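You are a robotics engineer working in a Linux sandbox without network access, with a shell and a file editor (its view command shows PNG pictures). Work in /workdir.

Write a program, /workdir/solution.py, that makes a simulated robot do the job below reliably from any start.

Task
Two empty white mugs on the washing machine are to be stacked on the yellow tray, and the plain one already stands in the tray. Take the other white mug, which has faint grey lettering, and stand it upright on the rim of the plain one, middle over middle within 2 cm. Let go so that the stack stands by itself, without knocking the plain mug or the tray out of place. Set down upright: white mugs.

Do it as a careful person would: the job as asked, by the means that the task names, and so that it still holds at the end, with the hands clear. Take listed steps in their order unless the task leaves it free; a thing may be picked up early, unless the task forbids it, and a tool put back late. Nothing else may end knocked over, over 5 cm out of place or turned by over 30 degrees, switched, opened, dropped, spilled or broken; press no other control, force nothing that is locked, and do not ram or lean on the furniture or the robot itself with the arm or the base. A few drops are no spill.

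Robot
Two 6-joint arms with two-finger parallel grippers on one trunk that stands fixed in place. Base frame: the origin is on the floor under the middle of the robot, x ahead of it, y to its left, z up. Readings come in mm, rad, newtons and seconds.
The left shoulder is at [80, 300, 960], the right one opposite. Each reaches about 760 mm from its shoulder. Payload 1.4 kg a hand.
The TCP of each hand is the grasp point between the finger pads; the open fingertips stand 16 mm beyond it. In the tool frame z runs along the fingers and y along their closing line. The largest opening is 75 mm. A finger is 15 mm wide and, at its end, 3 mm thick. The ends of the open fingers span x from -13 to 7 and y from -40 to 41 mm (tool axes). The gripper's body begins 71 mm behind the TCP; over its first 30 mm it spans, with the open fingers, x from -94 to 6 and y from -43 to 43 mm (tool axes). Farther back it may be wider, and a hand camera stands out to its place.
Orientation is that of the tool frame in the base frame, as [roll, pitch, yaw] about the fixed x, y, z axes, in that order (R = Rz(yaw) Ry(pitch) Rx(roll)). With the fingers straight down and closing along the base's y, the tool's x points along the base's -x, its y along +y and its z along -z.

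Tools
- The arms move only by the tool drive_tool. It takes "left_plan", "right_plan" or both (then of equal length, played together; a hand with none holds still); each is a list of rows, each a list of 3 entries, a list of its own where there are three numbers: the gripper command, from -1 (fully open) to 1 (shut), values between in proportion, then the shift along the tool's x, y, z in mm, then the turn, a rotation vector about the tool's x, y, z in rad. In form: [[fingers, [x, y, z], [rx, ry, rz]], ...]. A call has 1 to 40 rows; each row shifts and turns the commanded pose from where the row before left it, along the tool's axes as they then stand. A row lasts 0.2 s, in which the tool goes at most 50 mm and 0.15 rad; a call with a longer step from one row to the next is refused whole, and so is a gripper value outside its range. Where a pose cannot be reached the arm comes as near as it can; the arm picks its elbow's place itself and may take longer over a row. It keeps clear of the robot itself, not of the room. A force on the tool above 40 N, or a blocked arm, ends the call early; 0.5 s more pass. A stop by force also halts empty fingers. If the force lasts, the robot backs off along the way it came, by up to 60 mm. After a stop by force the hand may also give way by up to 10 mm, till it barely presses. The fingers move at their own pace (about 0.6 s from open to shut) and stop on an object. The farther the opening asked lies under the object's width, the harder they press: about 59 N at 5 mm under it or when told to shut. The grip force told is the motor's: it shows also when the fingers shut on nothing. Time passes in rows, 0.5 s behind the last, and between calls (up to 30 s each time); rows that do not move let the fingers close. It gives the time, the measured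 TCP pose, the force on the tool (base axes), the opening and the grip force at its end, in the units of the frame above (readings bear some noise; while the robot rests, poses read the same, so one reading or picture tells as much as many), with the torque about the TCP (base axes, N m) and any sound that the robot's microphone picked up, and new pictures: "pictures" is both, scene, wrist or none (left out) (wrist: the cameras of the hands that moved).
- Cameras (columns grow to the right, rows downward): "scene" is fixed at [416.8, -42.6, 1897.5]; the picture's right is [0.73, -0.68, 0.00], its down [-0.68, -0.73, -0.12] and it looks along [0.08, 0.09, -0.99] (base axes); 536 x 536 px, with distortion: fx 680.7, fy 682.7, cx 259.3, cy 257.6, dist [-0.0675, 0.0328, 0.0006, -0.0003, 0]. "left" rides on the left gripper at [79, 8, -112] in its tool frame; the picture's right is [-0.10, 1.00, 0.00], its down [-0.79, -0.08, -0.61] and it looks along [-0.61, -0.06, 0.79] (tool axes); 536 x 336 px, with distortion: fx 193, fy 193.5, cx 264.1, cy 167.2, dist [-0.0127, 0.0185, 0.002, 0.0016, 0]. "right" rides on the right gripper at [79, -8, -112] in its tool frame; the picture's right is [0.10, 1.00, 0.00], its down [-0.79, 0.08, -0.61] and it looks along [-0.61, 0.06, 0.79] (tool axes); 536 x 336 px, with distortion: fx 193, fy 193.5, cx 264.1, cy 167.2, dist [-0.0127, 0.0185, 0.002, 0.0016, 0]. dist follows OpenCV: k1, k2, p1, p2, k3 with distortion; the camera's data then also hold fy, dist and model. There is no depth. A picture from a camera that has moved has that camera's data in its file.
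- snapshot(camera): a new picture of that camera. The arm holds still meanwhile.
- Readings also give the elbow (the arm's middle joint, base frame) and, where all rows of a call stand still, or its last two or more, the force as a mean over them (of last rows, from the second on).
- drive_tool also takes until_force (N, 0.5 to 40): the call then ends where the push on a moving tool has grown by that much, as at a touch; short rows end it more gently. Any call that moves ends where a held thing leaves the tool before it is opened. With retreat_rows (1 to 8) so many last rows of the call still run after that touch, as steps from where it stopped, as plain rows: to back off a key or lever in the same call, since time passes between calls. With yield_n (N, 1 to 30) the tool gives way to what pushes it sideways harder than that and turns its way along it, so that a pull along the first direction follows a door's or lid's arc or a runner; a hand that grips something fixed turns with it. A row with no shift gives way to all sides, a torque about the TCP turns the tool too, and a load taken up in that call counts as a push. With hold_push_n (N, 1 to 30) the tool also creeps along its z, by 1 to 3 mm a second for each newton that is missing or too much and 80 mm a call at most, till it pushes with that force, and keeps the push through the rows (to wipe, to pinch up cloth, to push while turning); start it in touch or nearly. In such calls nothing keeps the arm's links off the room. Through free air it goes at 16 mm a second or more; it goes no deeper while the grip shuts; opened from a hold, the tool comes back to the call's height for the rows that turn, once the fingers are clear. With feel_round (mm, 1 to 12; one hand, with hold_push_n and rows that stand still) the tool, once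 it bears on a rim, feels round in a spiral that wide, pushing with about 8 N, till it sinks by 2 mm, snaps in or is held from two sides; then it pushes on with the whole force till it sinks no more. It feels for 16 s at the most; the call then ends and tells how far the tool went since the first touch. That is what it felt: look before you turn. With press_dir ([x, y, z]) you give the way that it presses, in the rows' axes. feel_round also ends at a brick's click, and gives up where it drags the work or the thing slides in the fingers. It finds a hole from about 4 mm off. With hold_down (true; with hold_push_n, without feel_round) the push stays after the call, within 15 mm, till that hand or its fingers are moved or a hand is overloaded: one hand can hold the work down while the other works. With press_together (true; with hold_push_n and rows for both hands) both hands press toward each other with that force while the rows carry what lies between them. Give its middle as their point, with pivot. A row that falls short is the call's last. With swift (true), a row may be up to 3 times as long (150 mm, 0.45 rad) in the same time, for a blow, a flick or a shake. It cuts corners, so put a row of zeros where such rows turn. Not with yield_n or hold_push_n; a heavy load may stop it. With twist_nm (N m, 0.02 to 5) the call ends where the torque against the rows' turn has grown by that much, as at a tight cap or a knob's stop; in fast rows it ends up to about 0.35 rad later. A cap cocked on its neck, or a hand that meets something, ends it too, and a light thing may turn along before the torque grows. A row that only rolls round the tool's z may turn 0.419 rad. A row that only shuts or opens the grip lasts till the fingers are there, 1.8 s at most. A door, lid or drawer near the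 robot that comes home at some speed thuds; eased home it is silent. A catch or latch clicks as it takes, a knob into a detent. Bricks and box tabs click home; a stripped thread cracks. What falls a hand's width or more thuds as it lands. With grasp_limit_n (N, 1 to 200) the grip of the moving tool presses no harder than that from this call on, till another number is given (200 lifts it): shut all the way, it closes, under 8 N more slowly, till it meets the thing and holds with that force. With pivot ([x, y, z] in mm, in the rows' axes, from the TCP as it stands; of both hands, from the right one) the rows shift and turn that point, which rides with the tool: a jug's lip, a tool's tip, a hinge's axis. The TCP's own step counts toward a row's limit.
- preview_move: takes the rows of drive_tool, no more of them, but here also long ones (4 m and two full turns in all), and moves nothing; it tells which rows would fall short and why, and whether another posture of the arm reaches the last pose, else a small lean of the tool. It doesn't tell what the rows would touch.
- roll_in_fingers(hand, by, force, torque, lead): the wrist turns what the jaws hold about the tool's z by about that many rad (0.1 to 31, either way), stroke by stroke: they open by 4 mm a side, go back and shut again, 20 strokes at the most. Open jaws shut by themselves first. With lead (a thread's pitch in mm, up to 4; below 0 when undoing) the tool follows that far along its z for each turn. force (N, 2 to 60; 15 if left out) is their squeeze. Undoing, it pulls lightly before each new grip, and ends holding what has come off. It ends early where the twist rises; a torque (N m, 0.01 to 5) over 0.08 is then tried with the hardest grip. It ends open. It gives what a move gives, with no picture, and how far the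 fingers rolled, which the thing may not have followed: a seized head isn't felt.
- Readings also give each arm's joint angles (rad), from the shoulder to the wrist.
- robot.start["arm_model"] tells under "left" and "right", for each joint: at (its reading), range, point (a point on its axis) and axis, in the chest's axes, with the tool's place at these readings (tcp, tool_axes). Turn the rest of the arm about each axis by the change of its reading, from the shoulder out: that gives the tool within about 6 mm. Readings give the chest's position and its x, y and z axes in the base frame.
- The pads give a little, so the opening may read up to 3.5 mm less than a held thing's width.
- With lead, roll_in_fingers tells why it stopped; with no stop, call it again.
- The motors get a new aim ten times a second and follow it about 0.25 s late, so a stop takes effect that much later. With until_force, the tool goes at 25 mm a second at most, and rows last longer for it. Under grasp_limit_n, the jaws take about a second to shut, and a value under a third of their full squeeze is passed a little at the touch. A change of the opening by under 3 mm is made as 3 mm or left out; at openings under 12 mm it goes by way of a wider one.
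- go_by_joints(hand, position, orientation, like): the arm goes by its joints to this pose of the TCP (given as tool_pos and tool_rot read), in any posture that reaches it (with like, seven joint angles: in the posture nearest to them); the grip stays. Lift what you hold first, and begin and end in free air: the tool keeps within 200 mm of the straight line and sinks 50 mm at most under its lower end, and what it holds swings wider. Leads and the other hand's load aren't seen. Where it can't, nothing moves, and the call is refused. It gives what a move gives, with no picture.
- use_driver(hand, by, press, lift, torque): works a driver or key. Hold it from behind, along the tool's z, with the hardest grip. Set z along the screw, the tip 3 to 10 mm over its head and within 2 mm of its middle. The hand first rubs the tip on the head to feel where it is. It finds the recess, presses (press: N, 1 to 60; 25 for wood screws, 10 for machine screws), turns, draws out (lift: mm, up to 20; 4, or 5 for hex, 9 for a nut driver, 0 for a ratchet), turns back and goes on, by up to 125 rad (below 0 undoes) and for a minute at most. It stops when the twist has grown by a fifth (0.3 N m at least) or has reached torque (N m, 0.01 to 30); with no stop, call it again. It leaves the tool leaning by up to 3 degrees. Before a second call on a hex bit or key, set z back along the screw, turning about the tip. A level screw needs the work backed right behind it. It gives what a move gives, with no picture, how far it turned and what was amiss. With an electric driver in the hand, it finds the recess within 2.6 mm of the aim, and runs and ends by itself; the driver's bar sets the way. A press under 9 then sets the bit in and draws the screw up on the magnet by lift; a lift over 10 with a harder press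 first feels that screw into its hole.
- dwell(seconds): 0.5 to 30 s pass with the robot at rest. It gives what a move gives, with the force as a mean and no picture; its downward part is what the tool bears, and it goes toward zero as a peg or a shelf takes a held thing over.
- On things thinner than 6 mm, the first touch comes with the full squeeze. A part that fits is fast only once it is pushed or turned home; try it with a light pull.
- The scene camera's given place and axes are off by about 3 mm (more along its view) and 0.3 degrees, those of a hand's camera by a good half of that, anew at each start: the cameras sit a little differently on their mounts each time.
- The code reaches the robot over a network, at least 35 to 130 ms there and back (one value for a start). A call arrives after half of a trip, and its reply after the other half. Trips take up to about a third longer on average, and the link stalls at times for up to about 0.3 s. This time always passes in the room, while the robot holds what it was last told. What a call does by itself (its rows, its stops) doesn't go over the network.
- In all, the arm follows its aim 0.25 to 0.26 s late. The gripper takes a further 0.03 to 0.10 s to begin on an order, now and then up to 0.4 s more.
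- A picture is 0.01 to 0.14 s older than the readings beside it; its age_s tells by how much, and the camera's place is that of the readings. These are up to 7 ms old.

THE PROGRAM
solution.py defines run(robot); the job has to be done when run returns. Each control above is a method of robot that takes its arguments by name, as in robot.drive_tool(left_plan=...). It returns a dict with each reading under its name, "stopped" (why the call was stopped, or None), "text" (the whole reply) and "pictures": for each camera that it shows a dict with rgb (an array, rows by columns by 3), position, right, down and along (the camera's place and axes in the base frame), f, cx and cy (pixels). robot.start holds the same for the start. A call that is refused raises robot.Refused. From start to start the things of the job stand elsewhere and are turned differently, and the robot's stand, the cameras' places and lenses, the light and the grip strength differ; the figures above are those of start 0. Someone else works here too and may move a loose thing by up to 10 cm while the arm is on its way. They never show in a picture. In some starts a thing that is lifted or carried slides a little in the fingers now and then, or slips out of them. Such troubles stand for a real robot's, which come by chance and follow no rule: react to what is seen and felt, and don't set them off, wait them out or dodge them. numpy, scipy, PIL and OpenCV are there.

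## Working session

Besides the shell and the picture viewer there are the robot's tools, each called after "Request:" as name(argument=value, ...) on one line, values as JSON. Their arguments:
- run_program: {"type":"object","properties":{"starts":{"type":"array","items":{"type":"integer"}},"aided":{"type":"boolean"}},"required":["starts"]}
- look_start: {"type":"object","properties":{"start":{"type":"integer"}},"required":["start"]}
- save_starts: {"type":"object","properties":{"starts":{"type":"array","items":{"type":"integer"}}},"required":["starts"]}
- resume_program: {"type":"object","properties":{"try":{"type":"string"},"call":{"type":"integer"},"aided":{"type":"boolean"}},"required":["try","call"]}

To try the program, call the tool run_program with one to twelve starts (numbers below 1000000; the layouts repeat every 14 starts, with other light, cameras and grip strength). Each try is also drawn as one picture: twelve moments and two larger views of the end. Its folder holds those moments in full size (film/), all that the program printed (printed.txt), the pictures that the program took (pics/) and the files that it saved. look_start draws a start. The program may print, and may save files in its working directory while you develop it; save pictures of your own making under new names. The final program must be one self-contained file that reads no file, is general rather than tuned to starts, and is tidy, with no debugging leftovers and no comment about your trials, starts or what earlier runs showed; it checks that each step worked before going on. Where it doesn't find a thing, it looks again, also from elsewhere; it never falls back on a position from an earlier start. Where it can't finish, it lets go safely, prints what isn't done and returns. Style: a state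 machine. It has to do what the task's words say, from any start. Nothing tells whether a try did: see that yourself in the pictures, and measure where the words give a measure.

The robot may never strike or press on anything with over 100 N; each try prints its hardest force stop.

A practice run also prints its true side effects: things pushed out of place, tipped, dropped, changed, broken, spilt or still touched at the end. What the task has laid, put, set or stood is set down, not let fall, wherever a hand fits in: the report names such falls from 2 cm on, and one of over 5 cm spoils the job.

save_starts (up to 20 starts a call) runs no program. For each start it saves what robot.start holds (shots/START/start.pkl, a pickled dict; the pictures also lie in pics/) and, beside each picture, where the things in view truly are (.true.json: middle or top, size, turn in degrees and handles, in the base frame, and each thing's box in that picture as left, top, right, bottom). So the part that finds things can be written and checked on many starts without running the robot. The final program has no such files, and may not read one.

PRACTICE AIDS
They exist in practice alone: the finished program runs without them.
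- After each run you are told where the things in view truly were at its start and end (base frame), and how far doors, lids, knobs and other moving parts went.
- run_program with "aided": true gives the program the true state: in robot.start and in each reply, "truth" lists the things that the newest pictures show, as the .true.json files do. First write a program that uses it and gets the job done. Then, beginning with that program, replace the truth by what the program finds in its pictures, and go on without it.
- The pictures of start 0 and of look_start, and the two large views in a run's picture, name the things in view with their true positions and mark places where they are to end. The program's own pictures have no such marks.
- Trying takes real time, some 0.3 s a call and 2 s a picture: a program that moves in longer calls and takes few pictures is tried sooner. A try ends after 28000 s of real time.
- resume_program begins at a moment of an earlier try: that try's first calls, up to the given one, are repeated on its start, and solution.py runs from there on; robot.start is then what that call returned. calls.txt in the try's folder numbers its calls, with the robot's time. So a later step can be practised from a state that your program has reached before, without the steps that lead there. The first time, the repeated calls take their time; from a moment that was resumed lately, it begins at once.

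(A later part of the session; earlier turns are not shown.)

Request:
run_program(starts=[79,17,82,96,87,93,92,110], aided=true)

```text
start 79: the program ran to its end; ended at 108 s after 75 calls; force stops 0; side effects: none; picture: runs/029_start79/film.png
truly, at the start (base frame, mm): wrapped mug blank middle [542.0, -67.0, 898.0], turned 90.0 degrees; plain mug middle [517.0, 130.0, 902.0], turned 90.0 degrees; washing machine soap drawer middle [417.0, 236.0, 770.0], slid to 0.0 (shut 0.0, open 200.0); washing machine start button middle [334.0, -205.0, 760.0], slid to -0.0 (shut 0.0, open 2.0); finished work tray middle [500.0, 130.0, 865.0], turned -180.0 degrees; washing machine power button middle [334.0, -100.0, 760.0], slid to -0.0 (shut 0.0, open 2.0); washing machine program dial middle [326.0, 55.0, 776.0], turned to -0.0 degrees (shut 0.0, open 315.0); lint roller middle [470.0, 600.0, 876.0], turned 100.0 degrees; fabric softener middle [710.0, 170.0, 981.0], turned -100.0 degrees; laundry detergent middle [690.0, -70.0, 991.0], turned -90.0 degrees; lid middle [710.0, 170.0, 1098.0], turned -100.0 degrees; lid middle [690.0, -70.0, 1116.0], turned -90.0 degrees
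truly, at the end (base frame, mm): wrapped mug blank middle [517.0, 129.0, 999.0], turned 93.0 degrees; plain mug middle [517.0, 130.0, 902.0], turned 90.0 degrees; washing machine start button middle [334.0, -205.0, 760.0], slid to -0.0 (shut 0.0, open 2.0); washing machine soap drawer middle [417.0, 236.0, 770.0], slid to 0.0 (shut 0.0, open 200.0); finished work tray middle [500.0, 130.0, 865.0], turned 180.0 degrees; washing machine power button middle [334.0, -100.0, 760.0], slid to -0.0 (shut 0.0, open 2.0); washing machine program dial middle [326.0, 55.0, 776.0], turned to -0.0 degrees (shut 0.0, open 315.0); fabric softener middle [710.0, 170.0, 981.0], turned -100.0 degrees; lid middle [710.0, 170.0, 1098.0], turned -100.0 degrees
truly, parts that move: washing machine soap drawer slides from 0 (shut) to 200 (open) mm: 0 at the start, 0 to 0 on the way, 0 at the end; washing machine start button slides from 0 (shut) to 2 (open) mm: -0 at the start, -0 to -0 on the way, -0 at the end; washing machine power button slides from 0 (shut) to 2 (open) mm: -0 at the start, -0 to -0 on the way, -0 at the end; washing machine program dial turns from 0 (shut) to 315 (open) degrees: -0 at the start, -0 to -0 on the way, -0 at the end
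Setback: the arm halted (stopped in row 9 (left hand): the held thing left the tool; the commanded pose is now the measured one)
Setback: the arm halted (stopped in row 9 (left hand): the held thing left the tool; the commanded pose is now the measured one)
Done: the mug stands on the plain one, 2 mm from its middle.

start 17: the program ran to its end; ended at 69 s after 57 calls; force stops 0; side effects: none; picture: runs/029_start17/film.png
truly, at the start (base frame, mm): wrapped mug blank middle [591.0, -67.0, 898.0], turned 90.0 degrees; plain mug middle [567.0, 130.0, 902.0], turned 90.0 degrees; washing machine soap drawer middle [467.0, 236.0, 770.0], slid to 0.0 (shut 0.0, open 200.0); washing machine start button middle [384.0, -205.0, 760.0], slid to -0.0 (shut 0.0, open 2.0); tumble dryer start button middle [364.0, 435.0, 760.0], slid to -0.0 (shut 0.0, open 2.0); finished work tray middle [550.0, 130.0, 865.0], turned -180.0 degrees; washing machine power button middle [384.0, -100.0, 760.0], slid to -0.0 (shut 0.0, open 2.0); washing machine program dial middle [376.0, 55.0, 776.0], turned to -0.0 degrees (shut 0.0, open 315.0); tumble dryer power button middle [364.0, 540.0, 760.0], slid to -0.0 (shut 0.0, open 2.0); lint roller middle [520.0, 600.0, 876.0], turned 100.0 degrees; fabric softener middle [760.0, 170.0, 981.0], turned -100.0 degrees; laundry detergent middle [740.0, -70.0, 991.0], turned -90.0 degrees; lid middle [760.0, 170.0, 1098.0], turned -100.0 degrees
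truly, at the end (base frame, mm): wrapped mug blank middle [566.0, 131.0, 999.0], turned 91.0 degrees; plain mug middle [567.0, 130.0, 902.0], turned 90.0 degrees; washing machine start button middle [384.0, -205.0, 760.0], slid to -0.0 (shut 0.0, open 2.0); washing machine soap drawer middle [467.0, 236.0, 770.0], slid to 0.0 (shut 0.0, open 200.0); washing machine power button middle [384.0, -100.0, 760.0], slid to -0.0 (shut 0.0, open 2.0); finished work tray middle [550.0, 130.0, 865.0], turned 180.0 degrees; washing machine program dial middle [376.0, 55.0, 776.0], turned to -0.0 degrees (shut 0.0, open 315.0); lint roller middle [520.0, 600.0, 876.0], turned 100.0 degrees
truly, parts that move: washing machine soap drawer slides from 0 (shut) to 200 (open) mm: 0 at the start, 0 to 0 on the way, 0 at the end; washing machine start button slides from 0 (shut) to 2 (open) mm: -0 at the start, -0 to -0 on the way, -0 at the end; tumble dryer start button slides from 0 (shut) to 2 (open) mm: -0 at the start, -0 to -0 on the way, -0 at the end; washing machine power button slides from 0 (shut) to 2 (open) mm: -0 at the start, -0 to -0 on the way, -0 at the end; washing machine program dial turns from 0 (shut) to 315 (open) degrees: -0 at the start, -0 to -0 on the way, -0 at the end; tumble dryer power button slides from 0 (shut) to 2 (open) mm: -0 at the start, -0 to -0 on the way, -0 at the end
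Done: the mug stands on the plain one, 1 mm from its middle.

start 82: the program ran to its end; ended at 206 s after 132 calls; force stops 0; side effects: mug blank tipped; mug blank on the floor; mug blank was dropped, not set down; picture: runs/029_start82/film.png
truly, at the start (base frame, mm): wrapped mug blank middle [508.0, -48.0, 898.0], turned 90.0 degrees; plain mug middle [517.0, 130.0, 902.0], turned 90.0 degrees; washing machine soap drawer middle [417.0, 236.0, 770.0], slid to 0.0 (shut 0.0, open 200.0); washing machine start button middle [334.0, -205.0, 760.0], slid to -0.0 (shut 0.0, open 2.0); finished work tray middle [500.0, 130.0, 865.0], turned -180.0 degrees; washing machine power button middle [334.0, -100.0, 760.0], slid to -0.0 (shut 0.0, open 2.0); washing machine program dial middle [326.0, 55.0, 776.0], turned to -0.0 degrees (shut 0.0, open 315.0); lint roller middle [470.0, 600.0, 876.0], turned 100.0 degrees; fabric softener middle [710.0, 170.0, 981.0], turned -100.0 degrees; laundry detergent middle [690.0, -70.0, 991.0], turned -90.0 degrees; lid middle [710.0, 170.0, 1098.0], turned -100.0 degrees; lid middle [690.0, -70.0, 1116.0], turned -90.0 degrees
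truly, at the end (base frame, mm): plain mug middle [517.0, 130.0, 902.0], turned 90.0 degrees; washing machine soap drawer middle [417.0, 236.0, 770.0], slid to 0.0 (shut 0.0, open 200.0); washing machine start button middle [334.0, -205.0, 760.0], slid to -0.0 (shut 0.0, open 2.0); finished work tray middle [500.0, 130.0, 865.0], turned -180.0 degrees; washing machine power button middle [334.0, -100.0, 760.0], slid to -0.0 (shut 0.0, open 2.0); washing machine program dial middle [326.0, 55.0, 776.0], turned to -0.0 degrees (shut 0.0, open 315.0); fabric softener middle [710.0, 170.0, 981.0], turned -100.0 degrees; lid middle [710.0, 170.0, 1098.0], turned -100.0 degrees
truly, parts that move: washing machine soap drawer slides from 0 (shut) to 200 (open) mm: 0 at the start, 0 to 0 on the way, 0 at the end; washing machine start button slides from 0 (shut) to 2 (open) mm: -0 at the start, -0 to -0 on the way, -0 at the end; washing machine power button slides from 0 (shut) to 2 (open) mm: -0 at the start, -0 to -0 on the way, -0 at the end; washing machine program dial turns from 0 (shut) to 315 (open) degrees: -0 at the start, -0 to -0 on the way, -0 at the end; tumble dryer program dial turns from 0 (shut) to 315 (open) degrees: -0 at the start, -0 to -0 on the way, -0 at the end
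Setback: the mug was lost from its place as the fingers came down
Setback: the mug slid too far in the fingers as it was lifted
Setback: the arm halted (stopped in row 6 (left hand): the held thing left the tool; the commanded pose is now the measured one)
Setback: the hand's camera did not find the mug where it had been seen
Setback: the two mugs were not both found standing upright
Setback: the hand's camera did not find the mug where it had been seen
Setback: the hand's camera did not find the mug where it had been seen
Setback: the two mugs were not both found standing upright
Setback: the hand's camera did not find the mug where it had been seen
Not done: the lettered mug does not stand on the middle of the plain one. Last setback: the hand's camera did not find the mug where it had been seen.

start 96: the program ran to its end; ended at 88 s after 64 calls; force stops 0; side effects: none; picture: runs/029_start96/film.png
truly, at the start (base frame, mm): wrapped mug blank middle [508.0, -48.0, 898.0], turned 90.0 degrees; plain mug middle [517.0, 130.0, 902.0], turned 90.0 degrees; washing machine soap drawer middle [417.0, 236.0, 770.0], slid to 0.0 (shut 0.0, open 200.0); washing machine start button middle [334.0, -205.0, 760.0], slid to -0.0 (shut 0.0, open 2.0); finished work tray middle [500.0, 130.0, 865.0], turned -180.0 degrees; washing machine power button middle [334.0, -100.0, 760.0], slid to -0.0 (shut 0.0, open 2.0); washing machine program dial middle [326.0, 55.0, 776.0], turned to -0.0 degrees (shut 0.0, open 315.0); fabric softener middle [710.0, 170.0, 981.0], turned -100.0 degrees; lint roller middle [470.0, 600.0, 876.0], turned 100.0 degrees; laundry detergent middle [690.0, -70.0, 991.0], turned -90.0 degrees; lid middle [710.0, 170.0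, 1098.0], turned -100.0 degrees; tumble dryer program dial middle [306.0, 695.0, 776.0], turned to -0.0 degrees (shut 0.0, open 315.0); lid middle [690.0, -70.0, 1116.0], turned -90.0 degrees
truly, at the end (base frame, mm): wrapped mug blank middle [516.0, 134.0, 999.0], turned 109.0 degrees; plain mug middle [517.0, 130.0, 902.0], turned 90.0 degrees; washing machine soap drawer middle [417.0, 236.0, 770.0], slid to 0.0 (shut 0.0, open 200.0); washing machine start button middle [334.0, -205.0, 760.0], slid to -0.0 (shut 0.0, open 2.0); finished work tray middle [500.0, 130.0, 865.0], turned -180.0 degrees; washing machine power button middle [334.0, -100.0, 760.0], slid to -0.0 (shut 0.0, open 2.0); washing machine program dial middle [326.0, 55.0, 776.0], turned to -0.0 degrees (shut 0.0, open 315.0); lint roller middle [470.0, 600.0, 876.0], turned 100.0 degrees; tumble dryer program dial middle [306.0, 695.0, 776.0], turned to -0.0 degrees (shut 0.0, open 315.0); fabric softener middle [710.0, 170.0, 981.0], turned -100.0 degrees; lid middle [710.0, 170.0, 1098.0], turned -100.0 degrees
truly, parts that move: washing machine soap drawer slides from 0 (shut) to 200 (open) mm: 0 at the start, 0 to 0 on the way, 0 at the end; washing machine start button slides from 0 (shut) to 2 (open) mm: -0 at the start, -0 to -0 on the way, -0 at the end; washing machine power button slides from 0 (shut) to 2 (open) mm: -0 at the start, -0 to -0 on the way, -0 at the end; washing machine program dial turns from 0 (shut) to 315 (open) degrees: -0 at the start, -0 to -0 on the way, -0 at the end; tumble dryer program dial turns from 0 (shut) to 315 (open) degrees: -0 at the start, -0 to -0 on the way, -0 at the end
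Setback: the mug was lost from its place as the fingers came down
Setback: the arm halted (stopped in row 4 (left hand): the held thing left the tool; the commanded pose is now the measured one)
Done: the mug stands on the plain one, 1 mm from its middle.

start 87: the program ran to its end; ended at 64 s after 50 calls; force stops 0; side effects: none; picture: runs/029_start87/film.png
truly, at the start (base frame, mm): wrapped mug blank middle [591.0, -67.0, 898.0], turned 90.0 degrees; plain mug middle [567.0, 130.0, 902.0], turned 90.0 degrees; washing machine soap drawer middle [467.0, 236.0, 770.0], slid to 0.0 (shut 0.0, open 200.0); washing machine start button middle [384.0, -205.0, 760.0], slid to -0.0 (shut 0.0, open 2.0); tumble dryer start button middle [364.0, 435.0, 760.0], slid to -0.0 (shut 0.0, open 2.0); finished work tray middle [550.0, 130.0, 865.0], turned -180.0 degrees; washing machine power button middle [384.0, -100.0, 760.0], slid to -0.0 (shut 0.0, open 2.0); washing machine program dial middle [376.0, 55.0, 776.0], turned to -0.0 degrees (shut 0.0, open 315.0); tumble dryer power button middle [364.0, 540.0, 760.0], slid to -0.0 (shut 0.0, open 2.0); lint roller middle [520.0, 600.0, 876.0], turned 100.0 degrees; fabric softener middle [760.0, 170.0, 981.0], turned -100.0 degrees; laundry detergent middle [740.0, -70.0, 991.0], turned -90.0 degrees; lid middle [760.0, 170.0, 1098.0], turned -100.0 degrees
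truly, at the end (base frame, mm): wrapped mug blank middle [567.0, 137.0, 999.0], turned 114.0 degrees; plain mug middle [567.0, 130.0, 902.0], turned 90.0 degrees; washing machine start button middle [384.0, -205.0, 760.0], slid to -0.0 (shut 0.0, open 2.0); washing machine soap drawer middle [467.0, 236.0, 770.0], slid to 0.0 (shut 0.0, open 200.0); washing machine power button middle [384.0, -100.0, 760.0], slid to -0.0 (shut 0.0, open 2.0); finished work tray middle [550.0, 130.0, 865.0], turned -180.0 degrees; washing machine program dial middle [376.0, 55.0, 776.0], turned to -0.0 degrees (shut 0.0, open 315.0); lint roller middle [520.0, 600.0, 876.0], turned 100.0 degrees; tumble dryer program dial middle [356.0, 695.0, 776.0], turned to -0.0 degrees (shut 0.0, open 315.0)
truly, parts that move: washing machine soap drawer slides from 0 (shut) to 200 (open) mm: 0 at the start, 0 to 0 on the way, 0 at the end; washing machine start button slides from 0 (shut) to 2 (open) mm: -0 at the start, -0 to -0 on the way, -0 at the end; tumble dryer start button slides from 0 (shut) to 2 (open) mm: -0 at the start, -0 to -0 on the way, -0 at the end; washing machine power button slides from 0 (shut) to 2 (open) mm: -0 at the start, -0 to -0 on the way, -0 at the end; washing machine program dial turns from 0 (shut) to 315 (open) degrees: -0 at the start, -0 to -0 on the way, -0 at the end; tumble dryer power button slides from 0 (shut) to 2 (open) mm: -0 at the start, -0 to -0 on the way, -0 at the end; tumble dryer program dial turns from 0 (shut) to 315 (open) degrees: -0 at the start, -0 to -0 on the way, -0 at the end
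Done: the mug stands on the plain one, 3 mm from its middle.

start 93: the program ran to its end; ended at 61 s after 49 calls; force stops 0; side effects: none; picture: runs/029_start93/film.png
truly, at the start (base frame, mm): wrapped mug blank middle [542.0, -67.0, 898.0], turned 90.0 degrees; plain mug middle [517.0, 130.0, 902.0], turned 90.0 degrees; washing machine soap drawer middle [417.0, 236.0, 770.0], slid to 0.0 (shut 0.0, open 200.0); washing machine start button middle [334.0, -205.0, 760.0], slid to -0.0 (shut 0.0, open 2.0); finished work tray middle [500.0, 130.0, 865.0], turned -180.0 degrees; tumble dryer start button middle [314.0, 435.0, 760.0], slid to -0.0 (shut 0.0, open 2.0); washing machine power button middle [334.0, -100.0, 760.0], slid to -0.0 (shut 0.0, open 2.0); washing machine program dial middle [326.0, 55.0, 776.0], turned to -0.0 degrees (shut 0.0, open 315.0); lint roller middle [470.0, 600.0, 876.0], turned 100.0 degrees; fabric softener middle [710.0, 170.0, 981.0], turned -100.0 degrees; laundry detergent middle [690.0, -70.0, 991.0], turned -90.0 degrees; lid middle [710.0, 170.0, 1098.0], turned -100.0 degrees; lid middle [690.0, -70.0, 1116.0], turned -90.0 degrees
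truly, at the end (base frame, mm): wrapped mug blank middle [516.0, 131.0, 999.0], turned 99.0 degrees; plain mug middle [517.0, 130.0, 902.0], turned 90.0 degrees; washing machine start button middle [334.0, -205.0, 760.0], slid to -0.0 (shut 0.0, open 2.0); washing machine soap drawer middle [417.0, 236.0, 770.0], slid to 0.0 (shut 0.0, open 200.0); finished work tray middle [500.0, 130.0, 865.0], turned -180.0 degrees; washing machine power button middle [334.0, -100.0, 760.0], slid to -0.0 (shut 0.0, open 2.0); washing machine program dial middle [326.0, 55.0, 776.0], turned to -0.0 degrees (shut 0.0, open 315.0); fabric softener middle [710.0, 170.0, 981.0], turned -100.0 degrees; lid middle [710.0, 170.0, 1098.0], turned -100.0 degrees
truly, parts that move: washing machine soap drawer slides from 0 (shut) to 200 (open) mm: 0 at the start, 0 to 0 on the way, 0 at the end; washing machine start button slides from 0 (shut) to 2 (open) mm: -0 at the start, -0 to -0 on the way, -0 at the end; tumble dryer start button slides from 0 (shut) to 2 (open) mm: -0 at the start, -0 to -0 on the way, -0 at the end; washing machine power button slides from 0 (shut) to 2 (open) mm: -0 at the start, -0 to -0 on the way, -0 at the end; washing machine program dial turns from 0 (shut) to 315 (open) degrees: -0 at the start, -0 to -0 on the way, -0 at the end
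Done: the mug stands on the plain one, 1 mm from its middle.

start 92: the program ran to its end; ended at 86 s after 59 calls; force stops 0; side effects: none; picture: runs/029_start92/film.png
truly, at the start (base frame, mm): wrapped mug blank middle [546.0, -137.0, 898.0], turned 90.0 degrees; plain mug middle [567.0, 80.0, 902.0], turned 90.0 degrees; washing machine start button middle [384.0, -255.0, 760.0], slid to -0.0 (shut 0.0, open 2.0); tumble dryer start button middle [364.0, 385.0, 760.0], slid to -0.0 (shut 0.0, open 2.0); washing machine soap drawer middle [467.0, 186.0, 770.0], slid to 0.0 (shut 0.0, open 200.0); washing machine power button middle [384.0, -150.0, 760.0], slid to -0.0 (shut 0.0, open 2.0); tumble dryer power button middle [364.0, 490.0, 760.0], slid to -0.0 (shut 0.0, open 2.0); finished work tray middle [550.0, 80.0, 865.0], turned -180.0 degrees; washing machine program dial middle [376.0, 5.0, 776.0], turned to -0.0 degrees (shut 0.0, open 315.0); lint roller middle [520.0, 550.0, 876.0], turned 100.0 degrees; laundry detergent middle [740.0, -120.0, 991.0], turned -90.0 degrees; fabric softener middle [760.0, 120.0, 981.0], turned -100.0 degrees
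truly, at the end (base frame, mm): wrapped mug blank middle [564.0, 83.0, 999.0], turned 93.0 degrees; plain mug middle [567.0, 80.0, 902.0], turned 90.0 degrees; washing machine start button middle [384.0, -255.0, 760.0], slid to -0.0 (shut 0.0, open 2.0); washing machine power button middle [384.0, -150.0, 760.0], slid to -0.0 (shut 0.0, open 2.0); washing machine soap drawer middle [467.0, 186.0, 770.0], slid to 0.0 (shut 0.0, open 200.0); finished work tray middle [550.0, 80.0, 865.0], turned 180.0 degrees; washing machine program dial middle [376.0, 5.0, 776.0], turned to -0.0 degrees (shut 0.0, open 315.0)
truly, parts that move: washing machine start button slides from 0 (shut) to 2 (open) mm: -0 at the start, -0 to -0 on the way, -0 at the end; tumble dryer start button slides from 0 (shut) to 2 (open) mm: -0 at the start, -0 to -0 on the way, -0 at the end; washing machine soap drawer slides from 0 (shut) to 200 (open) mm: 0 at the start, 0 to 0 on the way, 0 at the end; washing machine power button slides from 0 (shut) to 2 (open) mm: -0 at the start, -0 to -0 on the way, -0 at the end; tumble dryer power button slides from 0 (shut) to 2 (open) mm: -0 at the start, -0 to -0 on the way, -0 at the end; washing machine program dial turns from 0 (shut) to 315 (open) degrees: -0 at the start, -0 to -0 on the way, -0 at the end
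Setback: the hand's camera did not find the mug where it had been seen
Done: the mug stands on the plain one, 3 mm from its middle.

start 110: the program ran to its end; ended at 87 s after 65 calls; force stops 0; side effects: none; picture: runs/029_start110/film.png
truly, at the start (base frame, mm): wrapped mug blank middle [508.0, -48.0, 898.0], turned 90.0 degrees; plain mug middle [517.0, 130.0, 902.0], turned 90.0 degrees; washing machine soap drawer middle [417.0, 236.0, 770.0], slid to 0.0 (shut 0.0, open 200.0); washing machine start button middle [334.0, -205.0, 760.0], slid to -0.0 (shut 0.0, open 2.0); finished work tray middle [500.0, 130.0, 865.0], turned -180.0 degrees; tumble dryer start button middle [314.0, 435.0, 760.0], slid to -0.0 (shut 0.0, open 2.0); washing machine power button middle [334.0, -100.0, 760.0], slid to -0.0 (shut 0.0, open 2.0); washing machine program dial middle [326.0, 55.0, 776.0], turned to -0.0 degrees (shut 0.0, open 315.0); lint roller middle [470.0, 600.0, 876.0], turned 100.0 degrees; fabric softener middle [710.0, 170.0, 981.0], turned -100.0 degrees; laundry detergent middle [690.0, -70.0, 991.0], turned -90.0 degrees; lid middle [710.0, 170.0, 1098.0], turned -100.0 degrees; lid middle [690.0, -70.0, 1116.0], turned -90.0 degrees
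truly, at the end (base frame, mm): wrapped mug blank middle [516.0, 135.0, 999.0], turned 118.0 degrees; plain mug middle [517.0, 130.0, 902.0], turned 90.0 degrees; washing machine soap drawer middle [417.0, 236.0, 770.0], slid to 0.0 (shut 0.0, open 200.0); washing machine start button middle [334.0, -205.0, 760.0], slid to -0.0 (shut 0.0, open 2.0); finished work tray middle [500.0, 130.0, 865.0], turned 180.0 degrees; washing machine power button middle [334.0, -100.0, 760.0], slid to -0.0 (shut 0.0, open 2.0); washing machine program dial middle [326.0, 55.0, 776.0], turned to -0.0 degrees (shut 0.0, open 315.0); fabric softener middle [710.0, 170.0, 981.0], turned -100.0 degrees; lid middle [710.0, 170.0, 1098.0], turned -100.0 degrees
truly, parts that move: washing machine soap drawer slides from 0 (shut) to 200 (open) mm: 0 at the start, 0 to 0 on the way, 0 at the end; washing machine start button slides from 0 (shut) to 2 (open) mm: -0 at the start, -0 to -0 on the way, -0 at the end; tumble dryer start button slides from 0 (shut) to 2 (open) mm: -0 at the start, -0 to -0 on the way, -0 at the end; washing machine power button slides from 0 (shut) to 2 (open) mm: -0 at the start, -0 to -0 on the way, -0 at the end; washing machine program dial turns from 0 (shut) to 315 (open) degrees: -0 at the start, -0 to -0 on the way, -0 at the end
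Setback: the arm halted (stopped in row 7 (left hand): the held thing left the tool; the commanded pose is now the measured one)
Done: the mug stands on the plain one, 3 mm from its middle.
```

```bash
cd /workdir; cat runs/029_start82/out.txt | head -150; ls runs/029_start82 runs/029_start82/*/ | head -80
```

```text
STATE clear_view
   mv l 1.8 [ 311.1  330.9 1006.4] lag [-1.1 -0.8 -1.4] [-0.4  0.1 -0.2] F [ 1.4 -0.3  1.8] w 75.0 slack 158  
   mv r 3.5 [ 314.4 -329.3 1003.2] lag [-4.2 -1.2  1.8] [0.4 0.1 0.1] F [1.6 1.1 0.6] w 75.0 slack 158  
STATE survey
   pic 0 scene  wrapp [491 -48 850] yaw 0 tilt 0 plain [500 130 854] yaw 0 tilt 0
   survey [499.  126.2 850. ] [490.4 -52.3 850. ]
STATE plan
   plan handle 0 [499.5 126.  951. ] left 1 [ 50.  -35.2 -16.7]
STATE approach
   mv l 8.4 [ 473.8    4.4 1008.9] lag [ 0.6 -0.4  2.2] [ 0.2 -0.5 -0.4] F [ 3.3 -0.1  1.6] w 43.9 slack 63  
   pic 1 left  wrapp [491 -48 850] yaw 0 tilt 0 plain [500 130 854] yaw 0 tilt 0
   fit hand [489.1 -52.5 847.5] d [-1.3 -0.2 -2.5] lean [2.4 0.8] match 0.47 seen 0.94
STATE straddle
   mv l 12.2 [507.3 -16.2 978.6] lag [ 1.5  1.1 -2. ] [-0.2  0.3 -0.2] F [-6.8  0.3 -2.7] w 43.9 slack 44  
   mv l 13.1 [509.6 -15.7 974.1] lag [ 0.8  1.  -1.6] [-0.2  0.1  0. ] F [-6.1 -0.2 -2. ] w 43.9 slack 41  
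   pic 2 left  wrapp [392 -63 850] yaw -1 tilt 0 plain [500 130 854] yaw 0 tilt 0
   fit hand [490.5 -47.4 837.5] d [  1.5   5.1 -10. ] lean [2.3 0.1] match 0.13 seen 0.83
SETBACK the mug was lost from its place as the fingers came down
STATE withdraw
   mv l 17.2 [ 471.8   14.6 1000.2] lag [-0.8  0.4  4.7] [ 0.2 -1.  -0.3] F [ 5.2 -0.   2. ] w 43.9 slack 108  
   mv l 20.2 [ 309.9  330.6 1007.1] lag [-0.6 -0.2  2.6] [-0.1 -0.6 -0.3] F [ 1.7 -0.  -0.6] w 43.9 slack 158  
STATE survey
   pic 3 scene  wrapp [392 -63 850] yaw -1 tilt 0 plain [500 130 854] yaw 0 tilt 0
   survey [499.  126.2 850. ] [391.5 -66.7 850. ]
STATE plan
   plan handle 0 [499.5 126.  951. ] left 1 [ 50.  -33.2 -16.7]
STATE approach
   mv l 24.7 [ 374.1  -13.2 1020.6] lag [-1.7  1.5 -5.5] [ 0.5  0.6 -0.1] F [ 0.9 -0.5  2. ] w 43.9 slack 114  
   pic 4 left  wrapp [392 -63 850] yaw -1 tilt 0 plain [500 130 854] yaw 0 tilt 0
   fit hand [388.  -61.8 850.1] d [-3.5  5.   0.1] lean [ 2.5 -0.1] match 0.52 seen 0.85
STATE straddle
   mv l 26.4 [403.1 -20.6 972.4] lag [ 4.8 -0.1 -0.4] [-0.3 -0.2 -0.2] F [-5.3 -0.7  0. ] w 43.9 slack 102  
   mv l 27.5 [408.7 -28.5 979.4] lag [ 1.8  0.3 -2.3] [-0.1  0.1  0. ] F [-4.1 -0.9 -1.7] w 43.9 slack 97  
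   pic 5 left  wrapp [392 -63 850] yaw -1 tilt 0 plain [500 130 854] yaw 0 tilt 0
   fit hand [389.9 -62.1 850.7] d [ 1.9 -0.3  0.6] lean [2.2 0.6] match 0.50 seen 0.86
   straddle miss [-7.5  3.6 49.4]
   mv l 31.4 [414.5 -32.1 946.1] lag [ 0.3  1.4 -6.5] [-0.1  0.5  0. ] F [ 1.6 -0.5  2.9] w 43.9 slack 114  
   mv l 32.4 [414.8 -30.8 941.3] lag [-0.5  1.3 -5.8] [-0.1  0.8 -0.1] F [ 1.  -1.2  1.9] w 43.9 slack 115  
   pic 6 left  wrapp [392 -63 850] yaw -1 tilt 0 plain [500 130 854] yaw 0 tilt 0
   fit hand [391.5 -62.2 850.3] d [ 1.6 -0.1 -0.4] lean [2.  0.5] match 0.52 seen 1.00
   straddle miss [-2.7  1.5 11.5]
   mv l 35.8 [417.6 -31.5 928.4] lag [ 0.   0.7 -4.5] [-0.   0.6 -0.2] F [-6.8 -0.5 -0.1] w 43.9 slack 117  
   pic 7 left  wrapp [392 -63 850] yaw -1 tilt 0 plain [500 130 854] yaw 0 tilt 0
   fit hand [391.3 -61.2 850.4] d [-0.2  0.9  0. ] lean [1.8 0.4] match 0.47 seen 1.00
   straddle miss [ 0.5 -0.  -1.5]
   bias [ 0.2 -5.5 -0.4] [1.8 0.4]
STATE pinch
   mv l 39.0 [417.5 -31.5 928.3] lag [ 0.1  0.7 -4.4] [-0.1  0.5  0.1] F [-3.2  0.2  0.5] w 7.0 slack 117  
   pic 8 left  wrapp [394 -61 851] yaw 0 tilt 1 plain [500 130 854] yaw 0 tilt 0
   fit hand [392.7 -61.  851.4] d [ 1.6 -0.1  1.2] lean [1.8 1.3] match 0.50 seen 1.00
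   held [ -3.7 -35.2  19.1] [-0.8  0.7] depth 18.7
STATE lift
   mv l 42.8 [413.6 -61.8 984.7] lag [10.8 -1.2 15.2] [-0.1 -3.7  0.6] F [-6.5  0.2 -5.2] w 1.8 slack 70  
   pic 9 left  wrapp [394 -93 880] yaw 19 tilt 5 plain [500 130 854] yaw 0 tilt 0
   fit hand [388.4 -93.2 882.6] d [ -0.1  -2.5 -25.1] lean [ 5.9 -2.1] match 0.43 seen 0.92
   held [  7.1 -37.3  -6.3] [4.3 0.4] depth -6.0
SETBACK the mug slid too far in the fingers as it was lifted
STATE put_back
   mv l 45.2 [408.  -62.8 974. ] lag [11.  -0.5 26. ] [-0.1 -5.4  0.4] F [ 8.7  0.1 -1.6] w 1.8 slack 91  
STATE lower
   mv l 46.4 [409.  -63.1 970.1] lag [10.4 -0.2 26.9] [-0.3 -5.4  0.3] F [ 1.7 -0.4 -2.7] w 1.8 slack 100  
   lost 0.0 gap 17.5
   mv l 47.4 [408.4 -61.4 967.1] lag [11.4 -0.8 26.9] [-0.3 -5.3  0.3] F [ 5.2 -0.2 -1.8] w 1.8 slack 103  
   lost 0.0 gap 14.5
   mv l 48.3 [408.5 -61.9 966.6] lag [11.9 -1.1 24.4] [-0.4 -5.   0.2] F [ 3.5 -0.4 -1.6] w 1.8 slack 103  
   lost 2.5 gap 14.0
   mv l 49.3 [408.6 -61.8 966.4] lag [12.5 -1.5 21.6] [-0.4 -4.8  0.1] F [ 1.   0.4 -3.3] w 1.8 slack 103  
   lost 5.3 gap 13.8
   mv l 50.2 [408.8 -63.2 967. ] lag [11.9 -1.  18. ] [-0.4 -4.3  0. ] F [ 1.1 -0.3 -1.3] w 1.8 slack 103  
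   lost 8.9 gap 14.4
   mv l 51.2 [408.7 -62.1 965.6] lag [12.2 -1.3 16.4] [-0.4 -4.1  0.1] F [-5.2  0.7 -3.1] w 1.8 slack 103  
   lost 10.5 gap 13.0
   mv l 52.1 [408.7 -62.1 965.5] lag [12.4 -1.6 13.5] [-0.3 -3.9  0.2] F [-2.7 -0.3 -1.7] w 1.8 slack 103  
   lost 13.4 gap 12.9
   mv l 53.1 [408.9 -63.4 964.5] lag [11.6 -1.1 11.5] [-0.2 -3.4  0.3] F [ 0.  -0.4 -1.6] w 1.8 slack 104  
   lost 15.4 gap 11.9
   mv l 54.0 [408.5 -62.9 960.5] lag [11.5 -0.6 12.5] [-0.3 -3.4  0.2] F [ 0.3  0.3 -1.8] w 1.8 slack 104  
   lost 0.0 gap 7.9
   mv l 55.0 [408.6 -62.7 958.1] lag [11.4 -0.4 11.9] [-0.2 -3.7  0.4] F [-0.7  0.4 -0.5] w 1.8 slack 106  
   lost 0.0 gap 5.5
   mv l 56.0 [408.5 -62.9 955.2] lag [11.2  0.  11.8] [-0.1 -3.9  0.4] F [ 0.6  0.2 -0.6] w 1.8 slack 108  
   lost 0.0 gap 2.6
   mv l 56.9 [410.5 -65.4 954.5] lag [7.9 0.8 9.5] [-0.  -3.   0.3] F [4.  0.2 0.9] w 1.6 slack 111  
   lost 2.3 gap 1.9
   mv l 57.9 [410.5 -64.6 953.7] lag [5.1 0.9 7.3] [ 0.1 -1.9  0.3] F [1.2 0.1 1. ] w 1.6 slack 112  
   lost 4.5 gap 1.1
   mv l 58.8 [410.1 -64.3 953.4] lag [2.8 1.2 4.6] [ 0.3 -0.8  0.1] F [-1.8 -0.2 -0.9] w 1.6 slack 111  
   lost 7.2 gap 0.8
   mv l 59.8 [409.8 -62.8 953.5] lag [1.8 0.6 1.5] [ 0.4 -0.3 -0.1] F [-2.6 -1.  -2.4] w 1.6 slack 110  
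   lost 10.3 gap 0.9
STATE release
   mv l 61.5 [409.8 -62.8 953.6] lag [1.8 0.6 1.4] [ 0.3 -0.3  0. ] F [-1.3 -0.6 -1.1] w 44.2 slack 110  
STATE withdraw
   mv l 63.5 [ 370.4  -37.2 1007.8] lag [-1.4  1.1  3. ] [ 0.6 -0.5 -0. ] F [ 4.2 -0.5  1.3] w 44.2 slack 136  
   mv l 66.4 [ 306.7  331.8 1004.6] lag [ 1.8 -1.1  3.4] [-0.2  0.3 -0. ] F [-2.1  0.6 -2. ] w 44.2 slack 158  
STATE survey
   pic 10 scene  wrapp [394 -97 850] yaw 20 tilt 0 plain [500 130 854] yaw 0 tilt 0
   survey [499.  126.2 850. ] [ 393.2 -101.8  850. ]
STATE plan
   plan handle 27 [499.5 126.  951. ] left -1 [ 50.  -54.8 -36.5]
STATE approach
   mv l 71.1 [ 338.3  -87.8 1018.1] lag [ 0.3 -1.6 -2.2] [-0.   0.2 -0.5] F [ 2.  -0.7  1.7] w 44.2 slack 85  
   pic 11 left  wrapp [394 -97 850] yaw 20 tilt 0 plain [500 130 854] yaw 0 tilt 0
   fit hand [388.3 -97.6 849.8] d [-4.8  4.2 -0.2] lean [2.3 0.7] match 0.53 seen 0.83
STATE straddle
   mv l 72.9 [ 353.7 -109.6  979.7] lag [ 3.7  1.7 -2.2] [-0.3 -0.2 -0.3] F [-4.8 -1.1 -1.5] w 44.2 slack 79  
   pic 12 left  wrapp [394 -97 850] yaw 20 tilt 0 plain [500 130 854] yaw 0 tilt 0
   fit hand [388.9 -95.6 850.5] d [0.6 1.9 0.7] lean [2.3 0.6] match 0.52 seen 0.84
   straddle miss [-10.2   9.4  47.3]
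   mv l 74.9 [ 365.6 -118.7  950.3] lag [ 0.1  0.6 -8.2] [-0.1  0.6 -0.3] F [-0.   0.3  1.3] w 44.2 slack 89  
   mv l 76.1 [ 363.5 -116.7  941.9] lag [-0.6  0.  -5.7] [-0.1  0.8 -0. ] F [ 1.2 -0.2  0.8] w 44.2 slack 91  
   pic 13 left  wrapp [394 -97 850] yaw 20 tilt 0 plain [500 130 854] yaw 0 tilt 0
   fit hand [389.9 -96.2 850. ] d [ 1.  -0.6 -0.5] lean [2.6 0.6] match 0.51 seen 0.90
   straddle miss [-1.7  2.9 10. ]
   mv l 78.9 [ 365.  -119.1  935. ] lag [-0.1 -0.1 -8.8] [-0.3  0.9  0.2] F [-1.  -0.7  1.5] w 44.2 slack 91  
   mv l 79.9 [ 365.2 -118.9  928.7] lag [ 0.5 -0.4 -5.6] [-0.2  0.5  0.1] F [-3.3 -0.2  0.4] w 44.2 slack 91  
   mv l 80.8 [ 364.7 -119.3  928.9] lag [ 1.1 -0.2 -2.6] [-0.2 -0.   0.1] F [-2.3  0.2 -0.1] w 44.2 slack 92  
   mv l 81.8 [ 365.2 -120.3  929.8] lag [ 0.5  0.3 -0.4] [-0.1 -0.2  0. ] F [ 3.  -0.3  0.2] w 44.2 slack 92  
   mv l 82.7 [ 365.3 -120.5  929. ] lag [-0.3  0.8  2.5] [ 0.  -0.2  0.1] F [ 5.1 -0.7  1.6] w 44.2 slack 92  
   mv l 83.7 [ 365.7 -120.2  929.2] lag [-1.   0.8  5.2] [ 0.1 -0.2 -0. ] F [ 2.3  0.4 -0.4] w 44.2 slack 91  
   mv l 84.7 [ 365.4 -118.9  929.6] lag [-0.6  0.3  7.5] [ 0.2 -0.4 -0.1] F [ 2.7 -0.6 -1.4] w 44.2 slack 91  
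   mv l 85.6 [ 364.3 -118.3  930.3] lag [1.  0.3 9.2] [ 0.4 -0.9 -0.2] F [ 0.1  0.7 -1.9] w 44.2 slack 90  
   mv l 86.5 [ 365.6 -119.   933.1] lag [ 1.3 -0.4  8. ] [ 0.2 -1.1  0. ] F [-0.4  0.6 -3. ] w 44.2 slack 90  
   pic 14 left  wrapp [394 -97 850] yaw 20 tilt 0 plain [500 130 854] yaw 0 tilt 0
   fit hand [391.1 -96.4 850.5] d [ 1.2 -0.2  0.5] lean [2.5 0.8] match 0.49 seen 0.94
   straddle miss [-0.7  0.5  0.6]
   bias [ 2.  -5.4 -0.5] [2.5 0.8]
STATE pinch
   mv l 90.5 [ 365.3 -118.9  933.6] lag [ 1.5 -0.2  7.5] [ 0.3 -1.1 -0.1] F [ 5.7 -0.8  0.4] w 6.5 slack 90  
   pic 15 left  wrapp [397 -99 852] yaw 16 tilt 2 plain [500 130 854] yaw 0 tilt 0
   fit hand [395.  -97.  851.9] d [ 4.3 -0.6  0.9] lean [0.3 0.2] match 0.50 seen 1.00
   held [-1.3 36.7 16.8] [-1.2 -2.1] depth 15.5
STATE lift
   mv l 93.5 [ 361.9 -117.2  987.5] lag [ 9.7  0.3 29.6] [ 0.4 -5.  -0.3] F [-0.4  0.3 -4.5] w 5.1 slack 64  
   pic 16 left  wrapp [395 -99 893] yaw 10 tilt 2 plain [500 130 854] yaw 0 tilt 0
   fit hand [394.8 -99.9 892.6] d [  3.3  -4.6 -13.2] lean [0.4 0.8] match 0.49 seen 0.95
   held [ 4.1 38.   3.8] [-1.5 -1.7] depth 2.5
STATE carry
   mv l 97.0 [ 365.6 -118.9 1118.4] lag [ 1.5  1.3 -4.8] [-0.2  0.8 -0.3] F [ 0.6 -0.6 -0.8] w 0.0 slack 17 stopped in row 6 (left hand): the held thing left the tool; the commanded pose is now the measured one ['heard: thud']
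SETBACK the arm halted (stopped in row 6 (left hand): the held thing left the tool; the commanded pose is now the measured one)
STATE withdraw
   mv l 100.5 [ 312.8  330.3 1008. ] lag [-2.7  0.  -3. ] [ 0.3  1.1 -0.1] F [-0.5 -0.4  0.8] w 43.6 slack 158  
STATE survey
   pic 17 scene  wrapp [262 -191 -17] yaw -64 tilt 90 plain [500 130 854] yaw 0 tilt 0
   survey [499.  126.2 850. ] None
STATE look_around
   mv l 103.3 [ 319.1  226.7 1114.9] lag [-1.3 -1.3  2.1] [-0.1  0.1 -0.3] F [-1.5 -0.9 -3.6] w 43.6 slack 100  
   pic 18 left  wrapp [262 -191 -17] yaw -64 tilt 90 plain [500 130 854] yaw 0 tilt 0
   mv l 105.4 [ 312.1  327.6 1008.6] lag [-3.   1.3 -1.5] [0.5 0.3 0.4] F [ 1.7 -1.3  2.9] w 43.6 slack 157  
   around [array([493.7, 130.3, 853.9]), None] [array([493.7, 130.3, 853.9])]
runs/029_start82:
calls.txt
film
film.png
log.pkl
out.txt
pics
printed.txt
solution.py

runs/029_start82/film/:
00_0s.png
01_17s.png
02_31s.png
03_57s.png
04_73s.png
05_91s.png
06_108s.png
07_126s.png
08_147s.png
09_165s.png
10_186s.png
11_206s.png

runs/029_start82/pics/:
000_left.json
000_left.png
000_right.json
000_right.png
000_scene.json
000_scene.png
003_scene.json
003_scene.png
005_left.json
005_left.png
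009_left.json
009_left.png
013_scene.json
013_scene.png
015_left.json
015_left.png
019_left.json
019_left.png
023_left.json
023_left.png
025_left.json
025_left.png
028_left.json
028_left.png
030_left.json
030_left.png
054_scene.json
054_scene.png
056_left.json
056_left.png
059_left.json
059_left.png
062_left.json
062_left.png
074_left.json
074_left.png
077_left.json
077_left.png
079_left.json
079_left.png
083_scene.json
083_scene.png
085_left.json
085_left.png
089_right.json
089_right.png
093_right.json
093_right.png
095_scene.json
095_scene.png
097_left.json
097_left.png
101_right.json
101_right.png
104_scene.json
```

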